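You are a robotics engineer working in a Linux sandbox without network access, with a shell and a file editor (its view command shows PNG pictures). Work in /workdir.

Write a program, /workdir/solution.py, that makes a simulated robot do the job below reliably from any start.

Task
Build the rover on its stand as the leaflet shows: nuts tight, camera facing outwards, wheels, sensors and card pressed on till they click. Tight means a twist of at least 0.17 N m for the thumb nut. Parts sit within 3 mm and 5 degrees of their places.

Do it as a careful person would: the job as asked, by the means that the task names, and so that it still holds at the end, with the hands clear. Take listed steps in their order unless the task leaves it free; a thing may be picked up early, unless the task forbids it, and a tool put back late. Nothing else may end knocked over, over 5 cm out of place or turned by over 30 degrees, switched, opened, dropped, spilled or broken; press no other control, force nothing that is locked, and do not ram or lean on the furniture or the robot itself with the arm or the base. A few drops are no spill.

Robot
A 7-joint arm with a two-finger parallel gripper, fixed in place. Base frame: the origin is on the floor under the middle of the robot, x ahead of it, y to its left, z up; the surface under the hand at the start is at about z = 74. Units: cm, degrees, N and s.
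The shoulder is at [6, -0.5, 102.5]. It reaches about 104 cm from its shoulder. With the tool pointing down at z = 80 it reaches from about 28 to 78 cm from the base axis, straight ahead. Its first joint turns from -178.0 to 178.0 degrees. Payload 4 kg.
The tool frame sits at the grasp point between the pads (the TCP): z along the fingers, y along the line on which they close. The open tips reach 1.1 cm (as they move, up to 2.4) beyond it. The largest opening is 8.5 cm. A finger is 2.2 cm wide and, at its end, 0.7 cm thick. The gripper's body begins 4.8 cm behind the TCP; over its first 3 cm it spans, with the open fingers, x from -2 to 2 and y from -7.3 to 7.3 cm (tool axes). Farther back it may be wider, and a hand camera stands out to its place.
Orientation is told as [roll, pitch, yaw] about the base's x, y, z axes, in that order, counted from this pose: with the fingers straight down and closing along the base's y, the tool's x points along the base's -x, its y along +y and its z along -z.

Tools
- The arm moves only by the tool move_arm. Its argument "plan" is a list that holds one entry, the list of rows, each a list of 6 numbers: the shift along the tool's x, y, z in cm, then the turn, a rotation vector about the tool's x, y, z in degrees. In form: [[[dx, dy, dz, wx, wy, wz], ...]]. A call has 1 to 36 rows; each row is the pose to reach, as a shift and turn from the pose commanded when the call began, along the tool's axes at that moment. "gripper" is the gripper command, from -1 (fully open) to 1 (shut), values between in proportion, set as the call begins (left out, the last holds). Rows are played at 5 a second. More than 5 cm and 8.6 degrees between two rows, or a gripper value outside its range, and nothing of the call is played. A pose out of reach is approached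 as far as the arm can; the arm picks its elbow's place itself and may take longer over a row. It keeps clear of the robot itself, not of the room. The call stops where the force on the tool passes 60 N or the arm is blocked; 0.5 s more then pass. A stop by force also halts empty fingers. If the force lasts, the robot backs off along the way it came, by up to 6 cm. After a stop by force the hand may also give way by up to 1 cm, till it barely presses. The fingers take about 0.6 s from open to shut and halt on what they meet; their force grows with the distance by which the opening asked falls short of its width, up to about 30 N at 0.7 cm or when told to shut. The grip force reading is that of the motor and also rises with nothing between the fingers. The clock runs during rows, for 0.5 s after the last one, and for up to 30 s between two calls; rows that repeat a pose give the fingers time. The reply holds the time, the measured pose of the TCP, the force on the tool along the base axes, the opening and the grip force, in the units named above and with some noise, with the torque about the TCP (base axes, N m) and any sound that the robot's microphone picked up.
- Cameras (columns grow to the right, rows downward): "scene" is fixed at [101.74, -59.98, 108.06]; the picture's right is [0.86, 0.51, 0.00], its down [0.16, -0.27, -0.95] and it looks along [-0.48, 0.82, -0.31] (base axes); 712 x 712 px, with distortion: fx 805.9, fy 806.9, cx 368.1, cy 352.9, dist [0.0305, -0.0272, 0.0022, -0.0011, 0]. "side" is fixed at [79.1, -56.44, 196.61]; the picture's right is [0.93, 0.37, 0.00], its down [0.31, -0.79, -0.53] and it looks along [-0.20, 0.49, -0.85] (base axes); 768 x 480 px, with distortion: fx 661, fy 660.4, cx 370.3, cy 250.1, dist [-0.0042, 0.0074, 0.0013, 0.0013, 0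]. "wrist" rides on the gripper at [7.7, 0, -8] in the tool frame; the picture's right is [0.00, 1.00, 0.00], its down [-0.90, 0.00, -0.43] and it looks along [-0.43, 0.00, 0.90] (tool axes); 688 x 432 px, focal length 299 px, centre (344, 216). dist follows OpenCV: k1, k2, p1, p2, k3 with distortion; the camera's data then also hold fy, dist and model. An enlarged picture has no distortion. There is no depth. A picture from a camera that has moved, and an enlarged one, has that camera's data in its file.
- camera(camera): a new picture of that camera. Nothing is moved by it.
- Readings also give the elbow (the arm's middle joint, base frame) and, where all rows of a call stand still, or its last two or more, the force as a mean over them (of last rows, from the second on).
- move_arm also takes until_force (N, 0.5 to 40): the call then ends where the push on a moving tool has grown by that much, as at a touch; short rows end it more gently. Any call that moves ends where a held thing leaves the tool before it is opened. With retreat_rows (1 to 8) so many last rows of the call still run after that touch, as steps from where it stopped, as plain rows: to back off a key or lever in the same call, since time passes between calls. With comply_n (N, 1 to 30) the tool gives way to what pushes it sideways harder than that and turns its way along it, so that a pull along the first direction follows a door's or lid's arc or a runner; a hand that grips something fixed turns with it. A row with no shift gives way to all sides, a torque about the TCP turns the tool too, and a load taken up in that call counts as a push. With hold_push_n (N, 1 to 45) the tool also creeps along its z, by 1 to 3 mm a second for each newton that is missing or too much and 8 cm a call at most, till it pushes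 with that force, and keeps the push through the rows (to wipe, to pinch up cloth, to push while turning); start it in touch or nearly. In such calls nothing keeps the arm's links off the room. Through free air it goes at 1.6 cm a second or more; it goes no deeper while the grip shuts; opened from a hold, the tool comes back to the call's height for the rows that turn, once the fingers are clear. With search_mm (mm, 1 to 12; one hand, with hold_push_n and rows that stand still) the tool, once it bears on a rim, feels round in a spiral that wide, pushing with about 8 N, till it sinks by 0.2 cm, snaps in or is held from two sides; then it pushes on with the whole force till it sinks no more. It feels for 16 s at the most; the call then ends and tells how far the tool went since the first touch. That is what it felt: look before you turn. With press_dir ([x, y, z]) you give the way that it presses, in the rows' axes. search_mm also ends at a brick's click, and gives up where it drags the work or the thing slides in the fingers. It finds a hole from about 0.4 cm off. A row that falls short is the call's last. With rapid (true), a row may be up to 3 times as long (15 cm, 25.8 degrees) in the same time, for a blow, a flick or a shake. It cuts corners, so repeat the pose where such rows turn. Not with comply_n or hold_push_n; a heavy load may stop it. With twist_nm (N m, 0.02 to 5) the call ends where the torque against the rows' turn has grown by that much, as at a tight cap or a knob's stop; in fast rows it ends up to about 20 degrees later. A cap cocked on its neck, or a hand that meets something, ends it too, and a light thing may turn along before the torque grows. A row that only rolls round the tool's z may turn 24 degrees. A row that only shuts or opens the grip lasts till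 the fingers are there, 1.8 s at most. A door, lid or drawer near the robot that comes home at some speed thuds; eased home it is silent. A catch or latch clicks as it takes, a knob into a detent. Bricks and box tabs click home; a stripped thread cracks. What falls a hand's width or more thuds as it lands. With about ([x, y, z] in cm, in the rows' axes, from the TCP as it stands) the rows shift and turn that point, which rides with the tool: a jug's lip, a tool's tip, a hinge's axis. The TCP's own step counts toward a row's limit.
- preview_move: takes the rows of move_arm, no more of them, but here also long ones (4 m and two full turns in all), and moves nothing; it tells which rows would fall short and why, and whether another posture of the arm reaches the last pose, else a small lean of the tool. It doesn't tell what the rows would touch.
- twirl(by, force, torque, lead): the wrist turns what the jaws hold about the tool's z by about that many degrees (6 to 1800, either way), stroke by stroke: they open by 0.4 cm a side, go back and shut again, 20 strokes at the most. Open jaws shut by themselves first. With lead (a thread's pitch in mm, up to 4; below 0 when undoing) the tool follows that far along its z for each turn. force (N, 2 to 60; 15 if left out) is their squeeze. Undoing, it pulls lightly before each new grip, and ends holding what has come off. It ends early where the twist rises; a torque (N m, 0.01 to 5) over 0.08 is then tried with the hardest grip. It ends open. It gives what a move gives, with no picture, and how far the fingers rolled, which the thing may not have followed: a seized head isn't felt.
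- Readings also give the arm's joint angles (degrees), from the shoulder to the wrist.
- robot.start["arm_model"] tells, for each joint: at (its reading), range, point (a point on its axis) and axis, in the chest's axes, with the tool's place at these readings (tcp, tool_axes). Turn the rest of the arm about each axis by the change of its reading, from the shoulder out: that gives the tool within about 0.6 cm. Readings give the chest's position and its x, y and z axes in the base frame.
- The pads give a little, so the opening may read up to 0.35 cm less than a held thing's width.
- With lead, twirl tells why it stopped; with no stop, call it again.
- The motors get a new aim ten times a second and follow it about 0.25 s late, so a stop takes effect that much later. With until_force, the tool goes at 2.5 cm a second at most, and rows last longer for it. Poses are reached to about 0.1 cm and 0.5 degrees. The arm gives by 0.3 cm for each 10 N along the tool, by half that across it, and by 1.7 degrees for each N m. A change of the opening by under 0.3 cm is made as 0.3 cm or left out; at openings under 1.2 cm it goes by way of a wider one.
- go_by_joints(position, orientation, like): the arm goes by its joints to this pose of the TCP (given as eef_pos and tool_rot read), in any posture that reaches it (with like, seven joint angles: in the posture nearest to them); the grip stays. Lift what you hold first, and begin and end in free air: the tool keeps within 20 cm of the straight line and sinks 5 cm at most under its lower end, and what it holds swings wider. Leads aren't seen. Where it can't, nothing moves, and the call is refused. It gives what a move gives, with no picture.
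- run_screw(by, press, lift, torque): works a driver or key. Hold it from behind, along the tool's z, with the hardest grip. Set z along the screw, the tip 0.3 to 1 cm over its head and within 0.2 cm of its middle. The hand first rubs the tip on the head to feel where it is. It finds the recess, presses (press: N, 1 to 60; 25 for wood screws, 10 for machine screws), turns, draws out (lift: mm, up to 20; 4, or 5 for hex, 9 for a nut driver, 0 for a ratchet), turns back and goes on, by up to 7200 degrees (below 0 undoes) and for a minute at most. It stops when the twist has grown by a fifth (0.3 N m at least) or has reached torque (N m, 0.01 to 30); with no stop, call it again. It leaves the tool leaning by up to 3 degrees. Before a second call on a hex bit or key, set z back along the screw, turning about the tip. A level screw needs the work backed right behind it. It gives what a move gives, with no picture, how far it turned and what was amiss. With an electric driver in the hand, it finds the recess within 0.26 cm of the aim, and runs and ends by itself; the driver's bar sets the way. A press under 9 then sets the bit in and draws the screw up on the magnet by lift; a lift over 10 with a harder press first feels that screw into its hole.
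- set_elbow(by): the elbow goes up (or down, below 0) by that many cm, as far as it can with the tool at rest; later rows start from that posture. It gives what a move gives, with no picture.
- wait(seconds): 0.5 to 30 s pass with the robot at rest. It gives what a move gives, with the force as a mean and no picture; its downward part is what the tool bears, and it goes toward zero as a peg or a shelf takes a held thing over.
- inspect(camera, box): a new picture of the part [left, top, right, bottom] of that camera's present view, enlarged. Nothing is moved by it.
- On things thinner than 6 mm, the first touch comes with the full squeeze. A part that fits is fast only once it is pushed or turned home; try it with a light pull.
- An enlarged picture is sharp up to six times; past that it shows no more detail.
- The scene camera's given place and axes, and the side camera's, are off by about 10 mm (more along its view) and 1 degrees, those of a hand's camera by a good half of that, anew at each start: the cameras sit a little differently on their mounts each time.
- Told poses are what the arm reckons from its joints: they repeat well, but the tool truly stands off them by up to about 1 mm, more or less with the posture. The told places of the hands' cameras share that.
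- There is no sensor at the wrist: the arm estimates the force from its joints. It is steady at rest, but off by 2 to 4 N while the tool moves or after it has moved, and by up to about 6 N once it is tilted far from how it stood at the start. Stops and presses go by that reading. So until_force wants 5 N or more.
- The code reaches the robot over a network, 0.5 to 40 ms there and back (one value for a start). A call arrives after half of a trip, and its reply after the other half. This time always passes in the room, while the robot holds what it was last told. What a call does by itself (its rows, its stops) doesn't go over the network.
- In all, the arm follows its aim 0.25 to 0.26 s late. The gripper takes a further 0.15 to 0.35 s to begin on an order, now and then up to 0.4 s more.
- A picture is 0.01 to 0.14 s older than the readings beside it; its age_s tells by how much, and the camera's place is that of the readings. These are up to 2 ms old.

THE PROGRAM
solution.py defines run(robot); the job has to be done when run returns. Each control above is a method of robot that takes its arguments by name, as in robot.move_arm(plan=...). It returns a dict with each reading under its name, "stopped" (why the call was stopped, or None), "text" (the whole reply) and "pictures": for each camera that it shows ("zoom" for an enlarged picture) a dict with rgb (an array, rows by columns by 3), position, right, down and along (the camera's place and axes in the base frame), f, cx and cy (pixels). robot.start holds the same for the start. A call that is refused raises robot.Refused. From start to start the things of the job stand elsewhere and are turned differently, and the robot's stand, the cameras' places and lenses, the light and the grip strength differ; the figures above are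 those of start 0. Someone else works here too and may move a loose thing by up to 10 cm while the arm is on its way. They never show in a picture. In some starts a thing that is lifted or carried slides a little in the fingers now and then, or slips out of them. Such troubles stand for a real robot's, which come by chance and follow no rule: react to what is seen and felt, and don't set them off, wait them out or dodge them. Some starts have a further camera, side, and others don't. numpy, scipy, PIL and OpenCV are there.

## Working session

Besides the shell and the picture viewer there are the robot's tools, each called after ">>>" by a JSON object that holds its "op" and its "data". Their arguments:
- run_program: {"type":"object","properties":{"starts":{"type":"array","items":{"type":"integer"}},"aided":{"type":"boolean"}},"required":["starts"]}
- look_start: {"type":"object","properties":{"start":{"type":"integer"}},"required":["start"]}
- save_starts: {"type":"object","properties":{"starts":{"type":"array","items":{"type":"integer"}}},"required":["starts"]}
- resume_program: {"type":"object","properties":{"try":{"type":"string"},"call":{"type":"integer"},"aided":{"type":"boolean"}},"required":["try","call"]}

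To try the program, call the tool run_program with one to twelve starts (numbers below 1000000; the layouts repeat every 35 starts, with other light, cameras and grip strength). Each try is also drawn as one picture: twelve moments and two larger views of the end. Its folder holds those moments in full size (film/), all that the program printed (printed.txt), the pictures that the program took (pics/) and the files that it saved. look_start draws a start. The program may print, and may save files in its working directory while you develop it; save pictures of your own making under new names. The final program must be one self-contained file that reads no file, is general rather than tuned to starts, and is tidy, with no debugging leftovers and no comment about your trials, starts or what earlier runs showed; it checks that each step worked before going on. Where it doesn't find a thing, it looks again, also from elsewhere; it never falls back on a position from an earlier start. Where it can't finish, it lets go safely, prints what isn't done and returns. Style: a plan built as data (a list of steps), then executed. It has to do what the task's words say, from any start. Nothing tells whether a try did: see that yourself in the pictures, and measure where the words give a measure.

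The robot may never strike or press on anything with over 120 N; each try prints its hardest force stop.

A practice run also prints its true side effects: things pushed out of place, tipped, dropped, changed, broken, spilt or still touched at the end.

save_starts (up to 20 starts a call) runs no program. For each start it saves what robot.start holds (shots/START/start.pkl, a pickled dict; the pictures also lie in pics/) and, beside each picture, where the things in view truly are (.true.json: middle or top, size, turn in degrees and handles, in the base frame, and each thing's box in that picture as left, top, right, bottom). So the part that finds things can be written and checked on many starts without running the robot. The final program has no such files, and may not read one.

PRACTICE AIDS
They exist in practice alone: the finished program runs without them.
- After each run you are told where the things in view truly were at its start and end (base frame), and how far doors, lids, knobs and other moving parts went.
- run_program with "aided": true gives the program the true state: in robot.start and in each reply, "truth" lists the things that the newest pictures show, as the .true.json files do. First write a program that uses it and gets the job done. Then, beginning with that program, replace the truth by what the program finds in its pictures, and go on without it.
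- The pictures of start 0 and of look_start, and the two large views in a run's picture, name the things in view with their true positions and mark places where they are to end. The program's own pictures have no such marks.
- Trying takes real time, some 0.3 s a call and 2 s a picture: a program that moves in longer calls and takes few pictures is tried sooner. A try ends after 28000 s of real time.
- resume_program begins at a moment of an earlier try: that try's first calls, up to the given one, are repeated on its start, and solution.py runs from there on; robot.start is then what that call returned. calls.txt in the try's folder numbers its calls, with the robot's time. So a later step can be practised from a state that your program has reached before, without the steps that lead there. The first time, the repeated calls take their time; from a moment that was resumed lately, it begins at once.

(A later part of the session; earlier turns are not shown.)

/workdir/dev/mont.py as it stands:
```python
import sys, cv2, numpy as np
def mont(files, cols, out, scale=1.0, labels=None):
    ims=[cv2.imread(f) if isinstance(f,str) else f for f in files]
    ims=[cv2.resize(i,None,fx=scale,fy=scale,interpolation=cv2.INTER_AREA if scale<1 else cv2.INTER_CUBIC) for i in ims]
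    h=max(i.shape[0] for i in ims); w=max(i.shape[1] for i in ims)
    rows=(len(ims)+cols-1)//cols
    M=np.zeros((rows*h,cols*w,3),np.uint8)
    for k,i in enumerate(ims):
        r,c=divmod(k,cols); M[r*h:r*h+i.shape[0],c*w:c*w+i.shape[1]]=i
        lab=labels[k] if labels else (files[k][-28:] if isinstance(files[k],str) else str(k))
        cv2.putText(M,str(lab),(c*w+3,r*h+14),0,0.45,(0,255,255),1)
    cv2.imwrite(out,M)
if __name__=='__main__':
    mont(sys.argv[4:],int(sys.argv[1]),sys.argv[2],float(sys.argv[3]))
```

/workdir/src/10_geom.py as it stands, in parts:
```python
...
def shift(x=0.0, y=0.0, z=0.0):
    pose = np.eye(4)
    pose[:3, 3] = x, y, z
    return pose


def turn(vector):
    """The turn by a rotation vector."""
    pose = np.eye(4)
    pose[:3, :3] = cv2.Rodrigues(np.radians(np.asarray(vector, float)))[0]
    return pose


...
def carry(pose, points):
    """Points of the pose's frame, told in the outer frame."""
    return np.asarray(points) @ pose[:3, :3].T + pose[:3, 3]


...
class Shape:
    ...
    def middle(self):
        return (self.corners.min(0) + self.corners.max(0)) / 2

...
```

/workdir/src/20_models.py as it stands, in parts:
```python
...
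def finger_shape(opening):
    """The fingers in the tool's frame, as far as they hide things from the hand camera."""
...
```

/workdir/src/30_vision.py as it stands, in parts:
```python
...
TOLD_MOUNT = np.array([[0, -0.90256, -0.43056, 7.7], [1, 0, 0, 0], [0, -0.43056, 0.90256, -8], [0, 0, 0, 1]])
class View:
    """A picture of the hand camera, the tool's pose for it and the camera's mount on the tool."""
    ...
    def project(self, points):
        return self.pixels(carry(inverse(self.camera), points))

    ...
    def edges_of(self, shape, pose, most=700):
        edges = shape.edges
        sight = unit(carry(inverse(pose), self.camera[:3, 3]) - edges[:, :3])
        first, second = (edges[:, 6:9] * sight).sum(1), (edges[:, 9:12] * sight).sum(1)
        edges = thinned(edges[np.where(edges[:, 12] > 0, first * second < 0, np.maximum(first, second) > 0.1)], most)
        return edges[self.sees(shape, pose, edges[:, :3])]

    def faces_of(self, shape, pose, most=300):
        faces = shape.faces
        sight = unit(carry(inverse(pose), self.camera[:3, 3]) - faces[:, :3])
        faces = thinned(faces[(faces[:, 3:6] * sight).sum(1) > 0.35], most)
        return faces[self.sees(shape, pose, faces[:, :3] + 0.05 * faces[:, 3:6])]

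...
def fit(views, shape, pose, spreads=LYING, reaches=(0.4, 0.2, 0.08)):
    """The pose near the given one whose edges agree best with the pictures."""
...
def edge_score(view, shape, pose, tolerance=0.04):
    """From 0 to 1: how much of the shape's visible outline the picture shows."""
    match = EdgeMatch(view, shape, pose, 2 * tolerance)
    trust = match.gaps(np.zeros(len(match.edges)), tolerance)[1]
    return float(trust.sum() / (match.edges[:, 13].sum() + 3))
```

View /tmp/a.png

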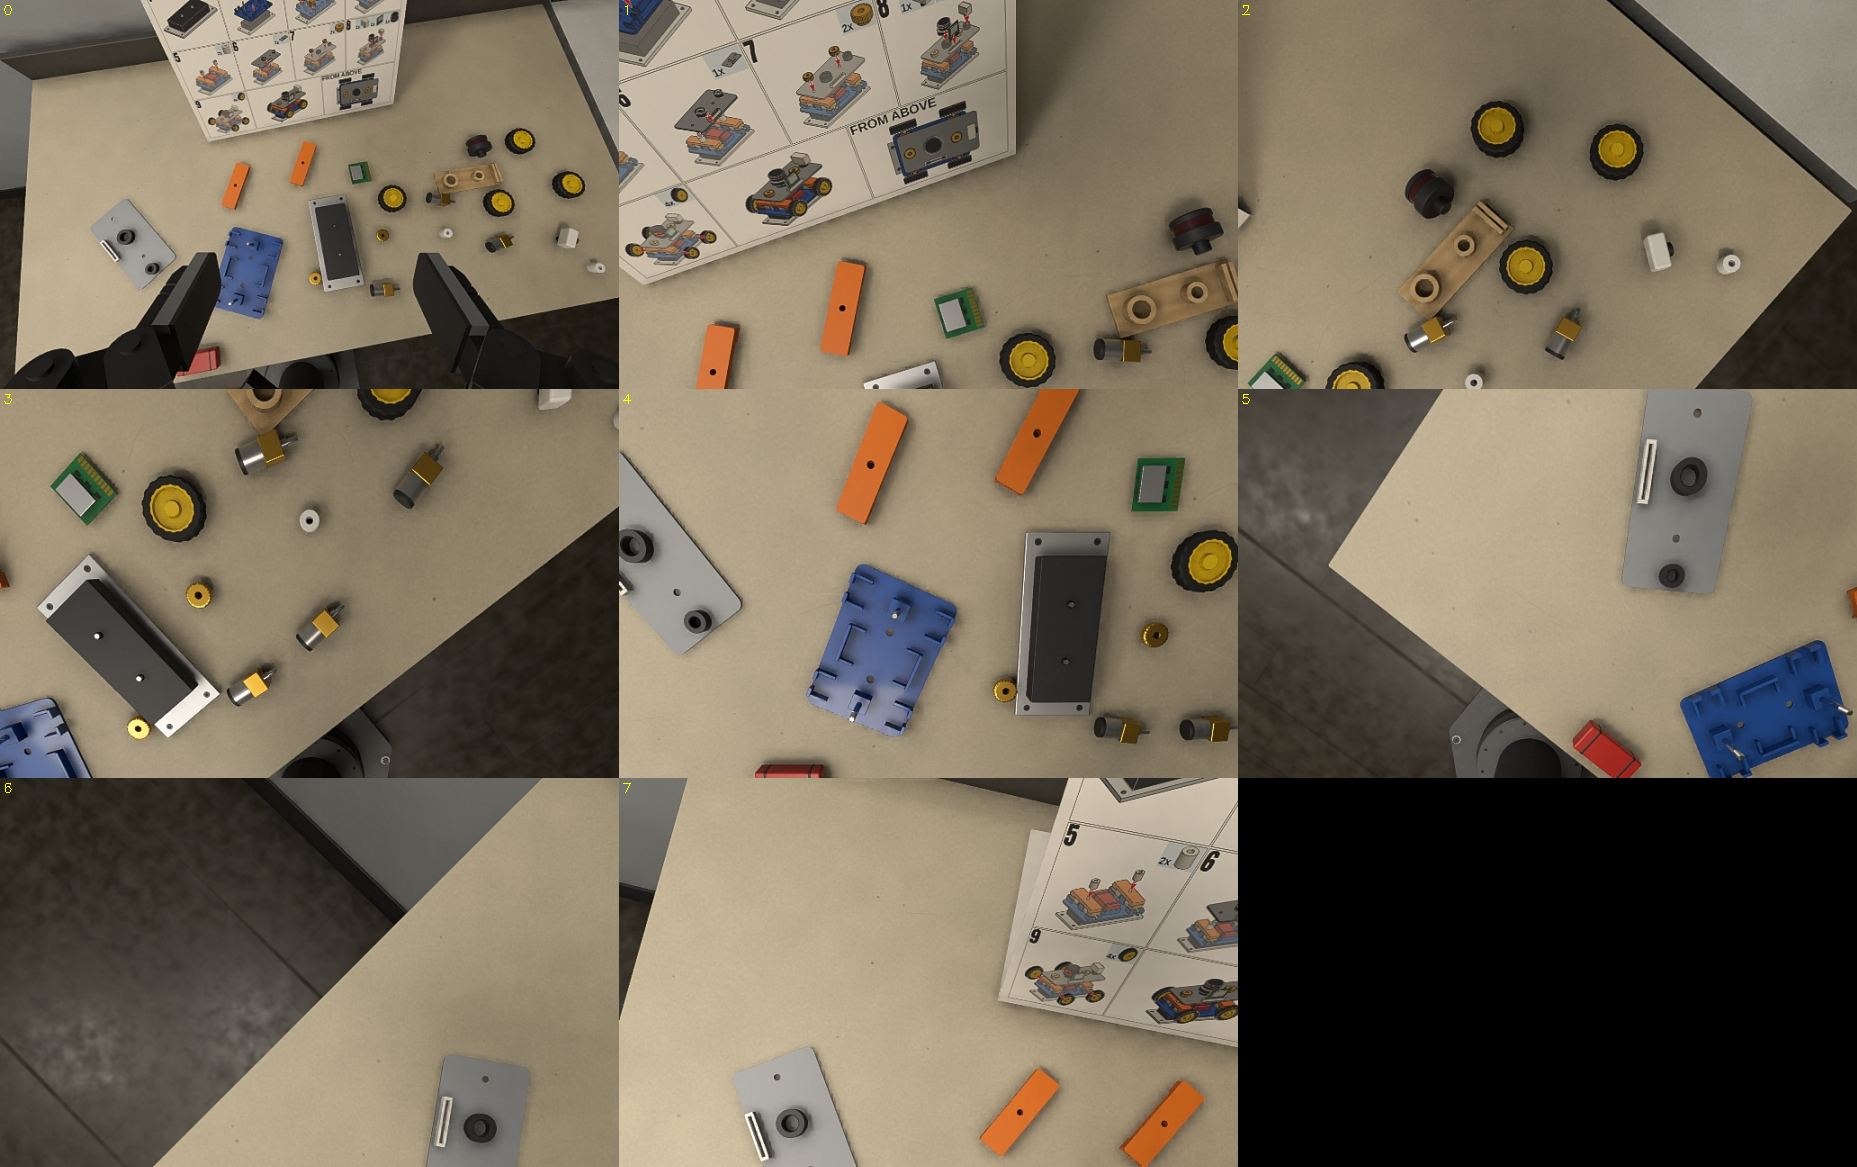

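View /workdir/start0/pics/000_side.png

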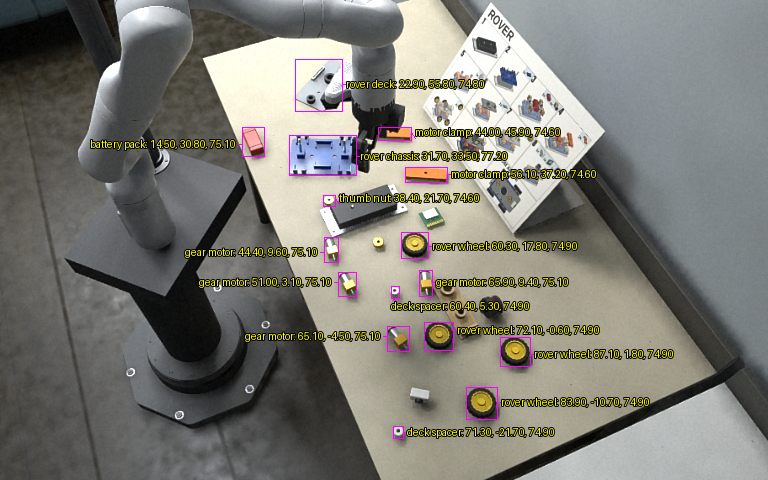

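```bash
cd /workdir/dev && python - <<'E'
import json,pickle
t=json.load(open('../shots/1/pics/000_wrist.true.json')); print(json.dumps(t)[:900])
s=pickle.load(open('../shots/1/start.pkl','rb')); print(s.keys()); print(s['pictures']['wrist'].keys())
log=pickle.load(open('../runs/007_start35/log.pkl','rb')); print(log[2][2])
E
ls ../shots/1/pics; python - <<'E'
import sys; sys.path.insert(0,'/workdir/dev')
from mont import mont
mont([f'/workdir/shots/{i}/pics/000_wrist.png' for i in range(35)],6,'/tmp/a.png',0.45,labels=[str(i) for i in range(35)])
E
```

```text
{"time_s": 0.0, "things": [{"name": "rover chassis", "centre": [26.7, 35.5, 77.2], "size": [10.8, 15.6, 6.4], "yaw": -176.0, "tilt": 0, "foot_top_z": [74.0, 80.4]}, {"name": "gear motor", "centre": [55.5, 20.4, 75.1], "size": [2.2, 2.2, 5.6], "yaw": -35.0, "tilt": 90, "foot_top_z": [74.0, 76.2], "box": [451, 177, 491, 218]}, {"name": "gear motor", "centre": [61.2, 11.6, 75.1], "size": [2.2, 2.2, 5.6], "yaw": -14.0, "tilt": 90, "foot_top_z": [74.0, 76.2], "box": [382, 218, 408, 258]}, {"name": "gear motor", "centre": [48.3, 13.5, 75.1], "size": [2.2, 2.2, 5.6], "yaw": -61.0, "tilt": 90, "foot_top_z": [74.0, 76.2], "box": [396, 121, 447, 157]}, {"name": "gear motor", "centre": [52.4, 2.0, 75.1], "size": [2.2, 2.2, 5.6], "yaw": -66.0, "tilt": 90, "foot_top_z": [74.0, 76.2], "box": [297, 158, 343, 190]}, {"name": "battery pack", "centre": [15.1, 48.9, 75.1], "size": [7.2, 3.3, 2.2], "yaw": -
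dict_keys(['stopped', 'text', 'clock', 'eef_pos', 'tool_rot', 'contact_force', 'ft_torque', 'grip_width', 'finger_force', 'joint angles', 'elbow', 'chest position', 'chest axes', 'pictures', 'arm_model'])
dict_keys(['position', 'right', 'down', 'along', 'f', 'cx', 'cy', 'age_s', 'rgb'])
{'stopped': None, 'text': "clock: 13.0\neef_pos: [61.94, -2.9, 109.01]\ntool_rot: [-0.2, 28.1, 177.1]\ncontact_force: [0.0, -1.1, 2.0]\nmean force: [-0.22, -1.55, 1.95]\nft_torque: [-0.11, 0.48, 0.24]\ngrip_width: 8.51\nfinger_force: 0.1\njoint angles: [7.0, 14.7, 13.6, 88.1, -6.2, 49.6, 5.3]\nelbow: [16.81, 0.81, 143.1]\njoints allow a turn about the tool's z of: [220.0, -220.0]\nchest position: [0.0, 0.01, 102.46]\nchest axes: [[1.0, 0.0, 0.0], [0.0, 1.0, 0.0], [0.0, 0.0, 1.0]]", 'clock': 13.0, 'eef_pos': [61.94, -2.9, 109.01], 'tool_rot': [-0.2, 28.1, 177.1], 'contact_force': [0.0, -1.1, 2.0], 'mean force': [-0.22, -1.55, 1.95], 'ft_torque': [-0.11, 0.48, 0.24], 'grip_width': 8.51, 'finger_force': 0.1, 'joint angles': [7.0, 14.7, 13.6, 88.1, -6.2, 49.6, 5.3], 'elbow': [16.81, 0.81, 143.1], "joints allow a turn about the tool's z of": [220.0, -220.0], 'chest position': [0.0, 0.01, 102.46], 'chest axes': [[1.0, 0.0, 0.0], [0.0, 1.0, 0.0], [0.0, 0.0, 1.0]]}
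000_scene.json
000_scene.png
000_scene.true.json
000_side.json
000_side.png
000_side.true.json
000_wrist.json
000_wrist.png
000_wrist.true.json
```

View /tmp/a.png

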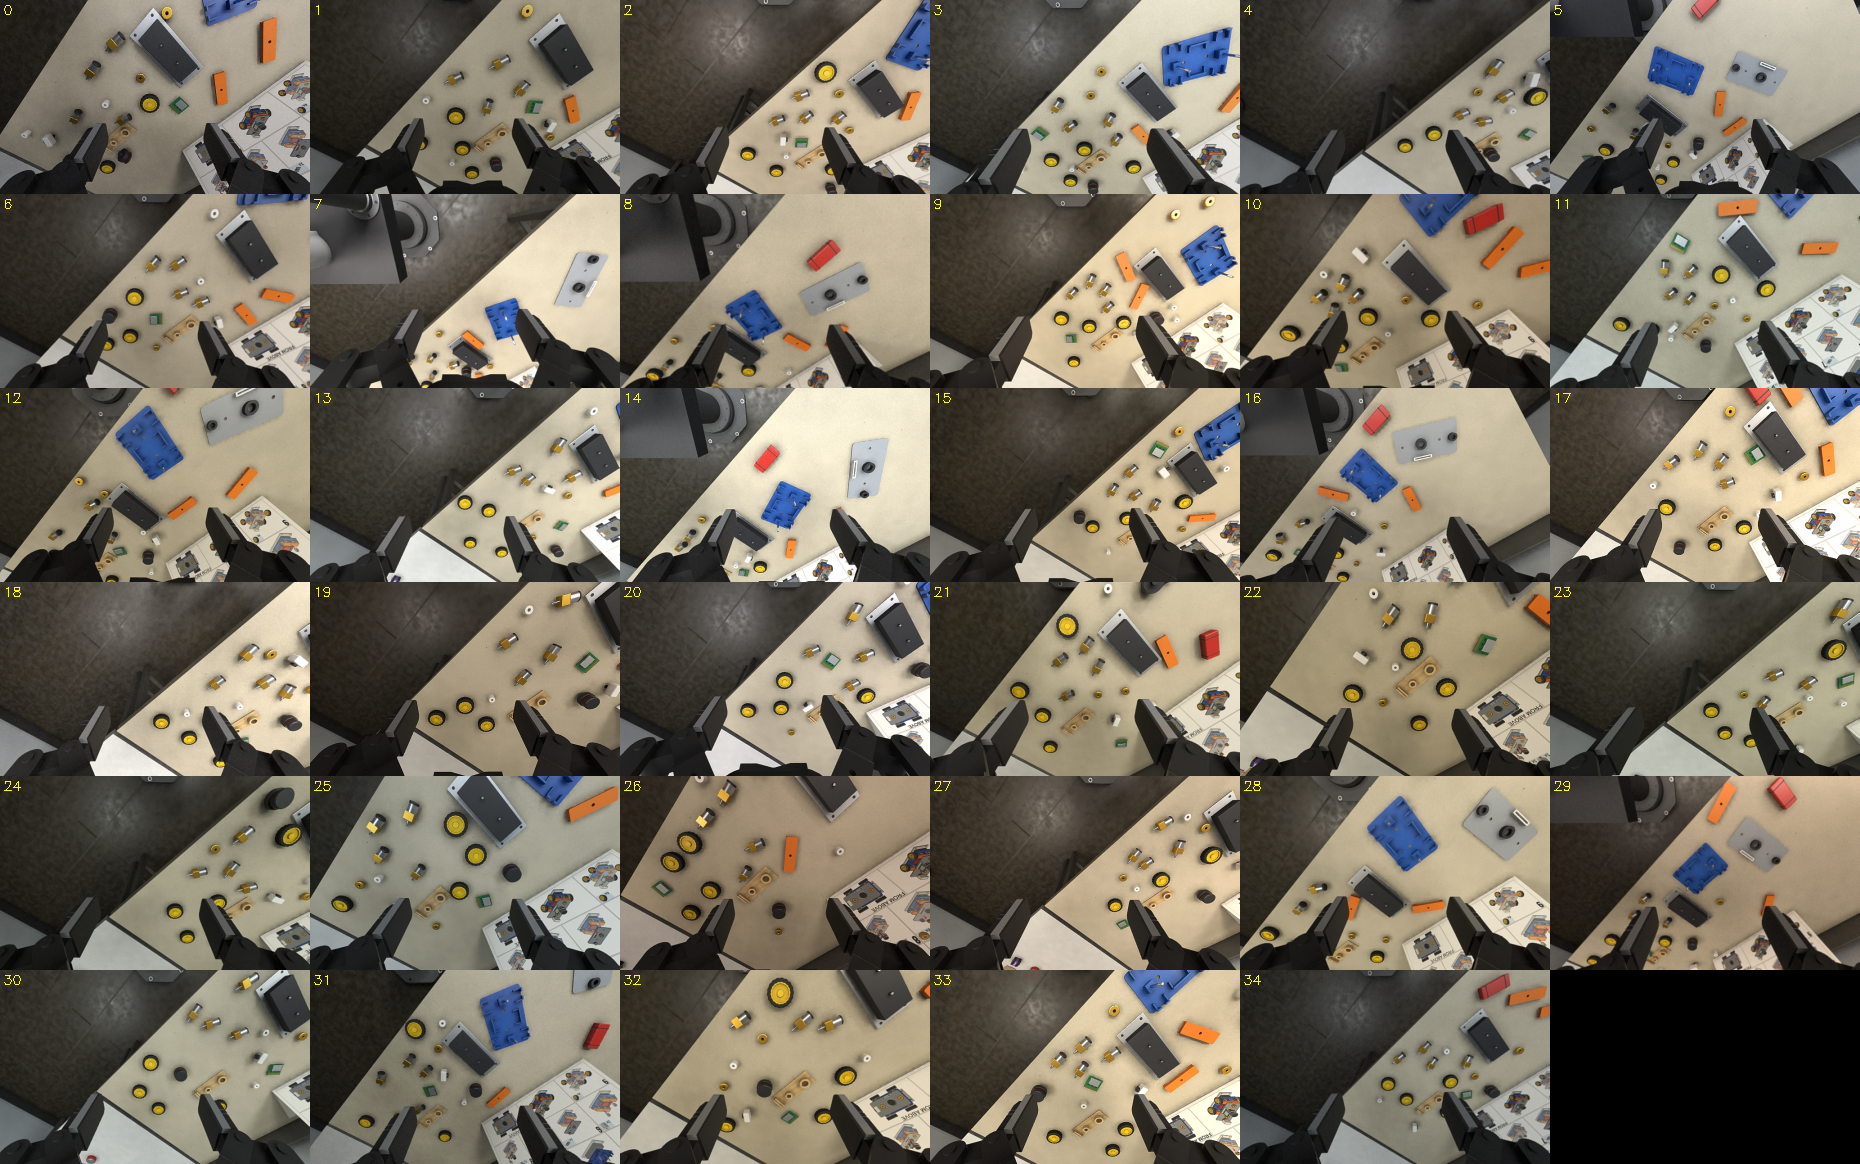

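```bash
cd /workdir/dev && cat >> lib.py <<'E'
def truth_poses(n,when=None):
    """name -> list of poses from the truth of layout n"""
    t=json.load(open(f'/workdir/shots/{n%35}/pics/000_wrist.true.json'))['things']; out={}
    for th in t:
        nm={'rover chassis':'chassis','gear motor':'motor','battery pack':'battery','motor clamp':'clamp','deck spacer':'spacer','rover deck':'deck','rover wheel':'wheel','thumb nut':'nut'}[th['name']]
        out.setdefault(nm,[]).append(shift(*th['centre'][:2],74)@turn(Z*th['yaw']))
    return out
E
cat > c1.py <<'E'
from lib import *
SH={k:globals()[k+'_shape']() for k in 'chassis motor battery clamp spacer deck wheel nut'.split()}
stats={}
for n in range(35):
    s=pickle.load(open(f'../shots/{n}/start.pkl','rb')); v=View(s['pictures']['wrist'],TOLD_MOUNT); v.screens.append((finger_shape(round(s['grip_width'],1)),v.tool))
    L=np.log(cv2.GaussianBlur(v.rgb.astype(np.float32),(0,0),.8)+8)
    warm=L[...,0]-L[...,2]; green=L[...,1]-(L[...,0]+L[...,2])/2; br=L.max(2)
    m=br>np.percentile(br,75); tw,tg=np.median(warm[m]),np.median(green[m]); tb=np.median(br[m&(abs(warm-tw)<.05)])
    stats.setdefault('table',[]).append((tw,tg,np.exp(tb)))
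    for k,ps in truth_poses(n).items():
        for p in ps:
            best=None
            for a in (0,90,180,270):
                q=p@turn(Z*a)@shift(*-SH[k].middle[:2])
                if len(v.edges_of(SH[k],q))<40: continue
                q=fit([v],SH[k],q,reaches=(1,.5,.25)); sc=edge_score(v,SH[k],q)
                if best is None or sc>best[0]: best=sc,q
            if best is None or best[0]<.35: continue
            f=v.faces_of(SH[k],best[1]); px=v.project(carry(best[1],f[:,:3])).round().astype(int)
            for c in np.unique(f[:,6]):
                u=px[f[:,6]==c]
                if len(u)>8: stats.setdefault((k,int(c)),[]).append([np.median(a[u[:,1],u[:,0]]) for a in (warm-tw,green-tg,br-tb)]+[best[0]])
for k,s in stats.items():
    s=np.array(s); print(k,len(s),*[np.percentile(s[:,i],[0,10,50,90,100]).round(2) for i in range(s.shape[1])])
E
time python c1.py
```

```text
table 35 [0.09 0.13 0.2  0.28 0.31] [0.02 0.03 0.04 0.05 0.07] [160.63 172.14 203.46 239.27 254.25]
('chassis', 0) 18 [-1.34 -1.3  -1.13 -0.83 -0.73] [-0.12 -0.12 -0.1  -0.06 -0.06] [-0.53 -0.42 -0.32 -0.16 -0.12] [0.39 0.43 0.48 0.58 0.64]
('motor', 3) 93 [-0.09  0.71  0.9   0.98  1.11] [-0.01  0.2   0.26  0.3   0.34] [-1.08 -0.49 -0.33 -0.1   0.34] [0.36 0.39 0.47 0.55 0.61]
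('motor', 5) 96 [-0.15 -0.12 -0.06 -0.02  0.46] [-0.04 -0.03 -0.01 -0.    0.13] [-1.64 -1.37 -0.97 -0.63 -0.48] [0.36 0.39 0.47 0.55 0.61]
('motor', 7) 96 [-0.16 -0.11 -0.09 -0.05  0.91] [-0.03 -0.02 -0.02 -0.    0.28] [-1.07 -0.7  -0.46 -0.38 -0.31] [0.36 0.39 0.47 0.55 0.61]
('clamp', 2) 35 [0.51 0.91 1.26 1.4  1.48] [-0.01  0.03  0.1   0.14  0.16] [-0.3  -0.02  0.11  0.19  0.27] [0.36 0.46 0.62 0.73 0.77]
('spacer', 6) 31 [-0.15 -0.13 -0.11 -0.09 -0.05] [-0.03 -0.03 -0.02 -0.01 -0.01] [-0.28 -0.15  0.    0.09  0.2 ] [0.35 0.42 0.61 0.75 0.83]
('wheel', 3) 80 [0.91 1.22 1.47 1.58 1.72] [0.36 0.49 0.61 0.66 0.73] [-0.29 -0.13 -0.02  0.08  0.14] [0.35 0.4  0.57 0.68 0.74]
('wheel', 5) 83 [-0.06 -0.02  0.01  0.08  0.16] [-0.01 -0.01  0.    0.01  0.04] [-1.58 -1.42 -1.23 -0.81 -0.38] [0.35 0.41 0.57 0.68 0.74]
('nut', 3) 15 [0.71 0.72 0.78 0.88 0.91] [0.2  0.22 0.24 0.27 0.28] [-0.51 -0.49 -0.36  0.05  0.18] [0.5  0.54 0.62 0.69 0.75]
('battery', 1) 10 [0.5  0.54 0.72 1.06 1.07] [-0.53 -0.53 -0.42 -0.37 -0.33] [-0.18 -0.09 -0.01  0.09  0.16] [0.42 0.49 0.56 0.69 0.74]
('battery', 7) 9 [0.3  0.33 0.46 0.67 0.74] [-0.43 -0.42 -0.34 -0.27 -0.27] [-0.46 -0.43 -0.35 -0.26 -0.09] [0.42 0.49 0.56 0.69 0.74]
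('deck', 5) 9 [-0.23 -0.22 -0.21 -0.19 -0.19] [-0.05 -0.05 -0.04 -0.04 -0.04] [-1.4  -1.3  -1.11 -1.03 -1.01] [0.39 0.46 0.54 0.59 0.61]
('deck', 6) 9 [-0.22 -0.22 -0.21 -0.2  -0.2 ] [-0.04 -0.04 -0.04 -0.03 -0.03] [-0.28 -0.26 -0.17 -0.15 -0.09] [0.39 0.46 0.54 0.59 0.61]
real	0m21.155s
user	0m20.632s
sys	0m0.205s
```

```bash
cd /workdir/dev && cat > v8.py <<'E'
from lib import *
log=pickle.load(open('../runs/006_start0/log.pkl','rb'))
idx=[0,4,5,8,9,12,13,16,20,21,24,25,29,30,31,34,35,36]
mont([log[i][1]['rgb'][...,::-1] for i in idx],5,'/tmp/a.png',0.55,labels=[str(i) for i in idx])
E
python v8.py; ls ../pics ../runs/003_start6/pics | head -40
```

```text
../pics:

../runs/003_start6/pics:
000_scene.json
000_scene.png
000_side.json
000_side.png
000_wrist.json
000_wrist.png
001_zoom.json
001_zoom.png
003_wrist.json
003_wrist.png
004_zoom.json
004_zoom.png
005_zoom.json
005_zoom.png
006_zoom.json
006_zoom.png
007_zoom.json
007_zoom.png
008_zoom.json
008_zoom.png
009_zoom.json
009_zoom.png
010_zoom.json
010_zoom.png
```

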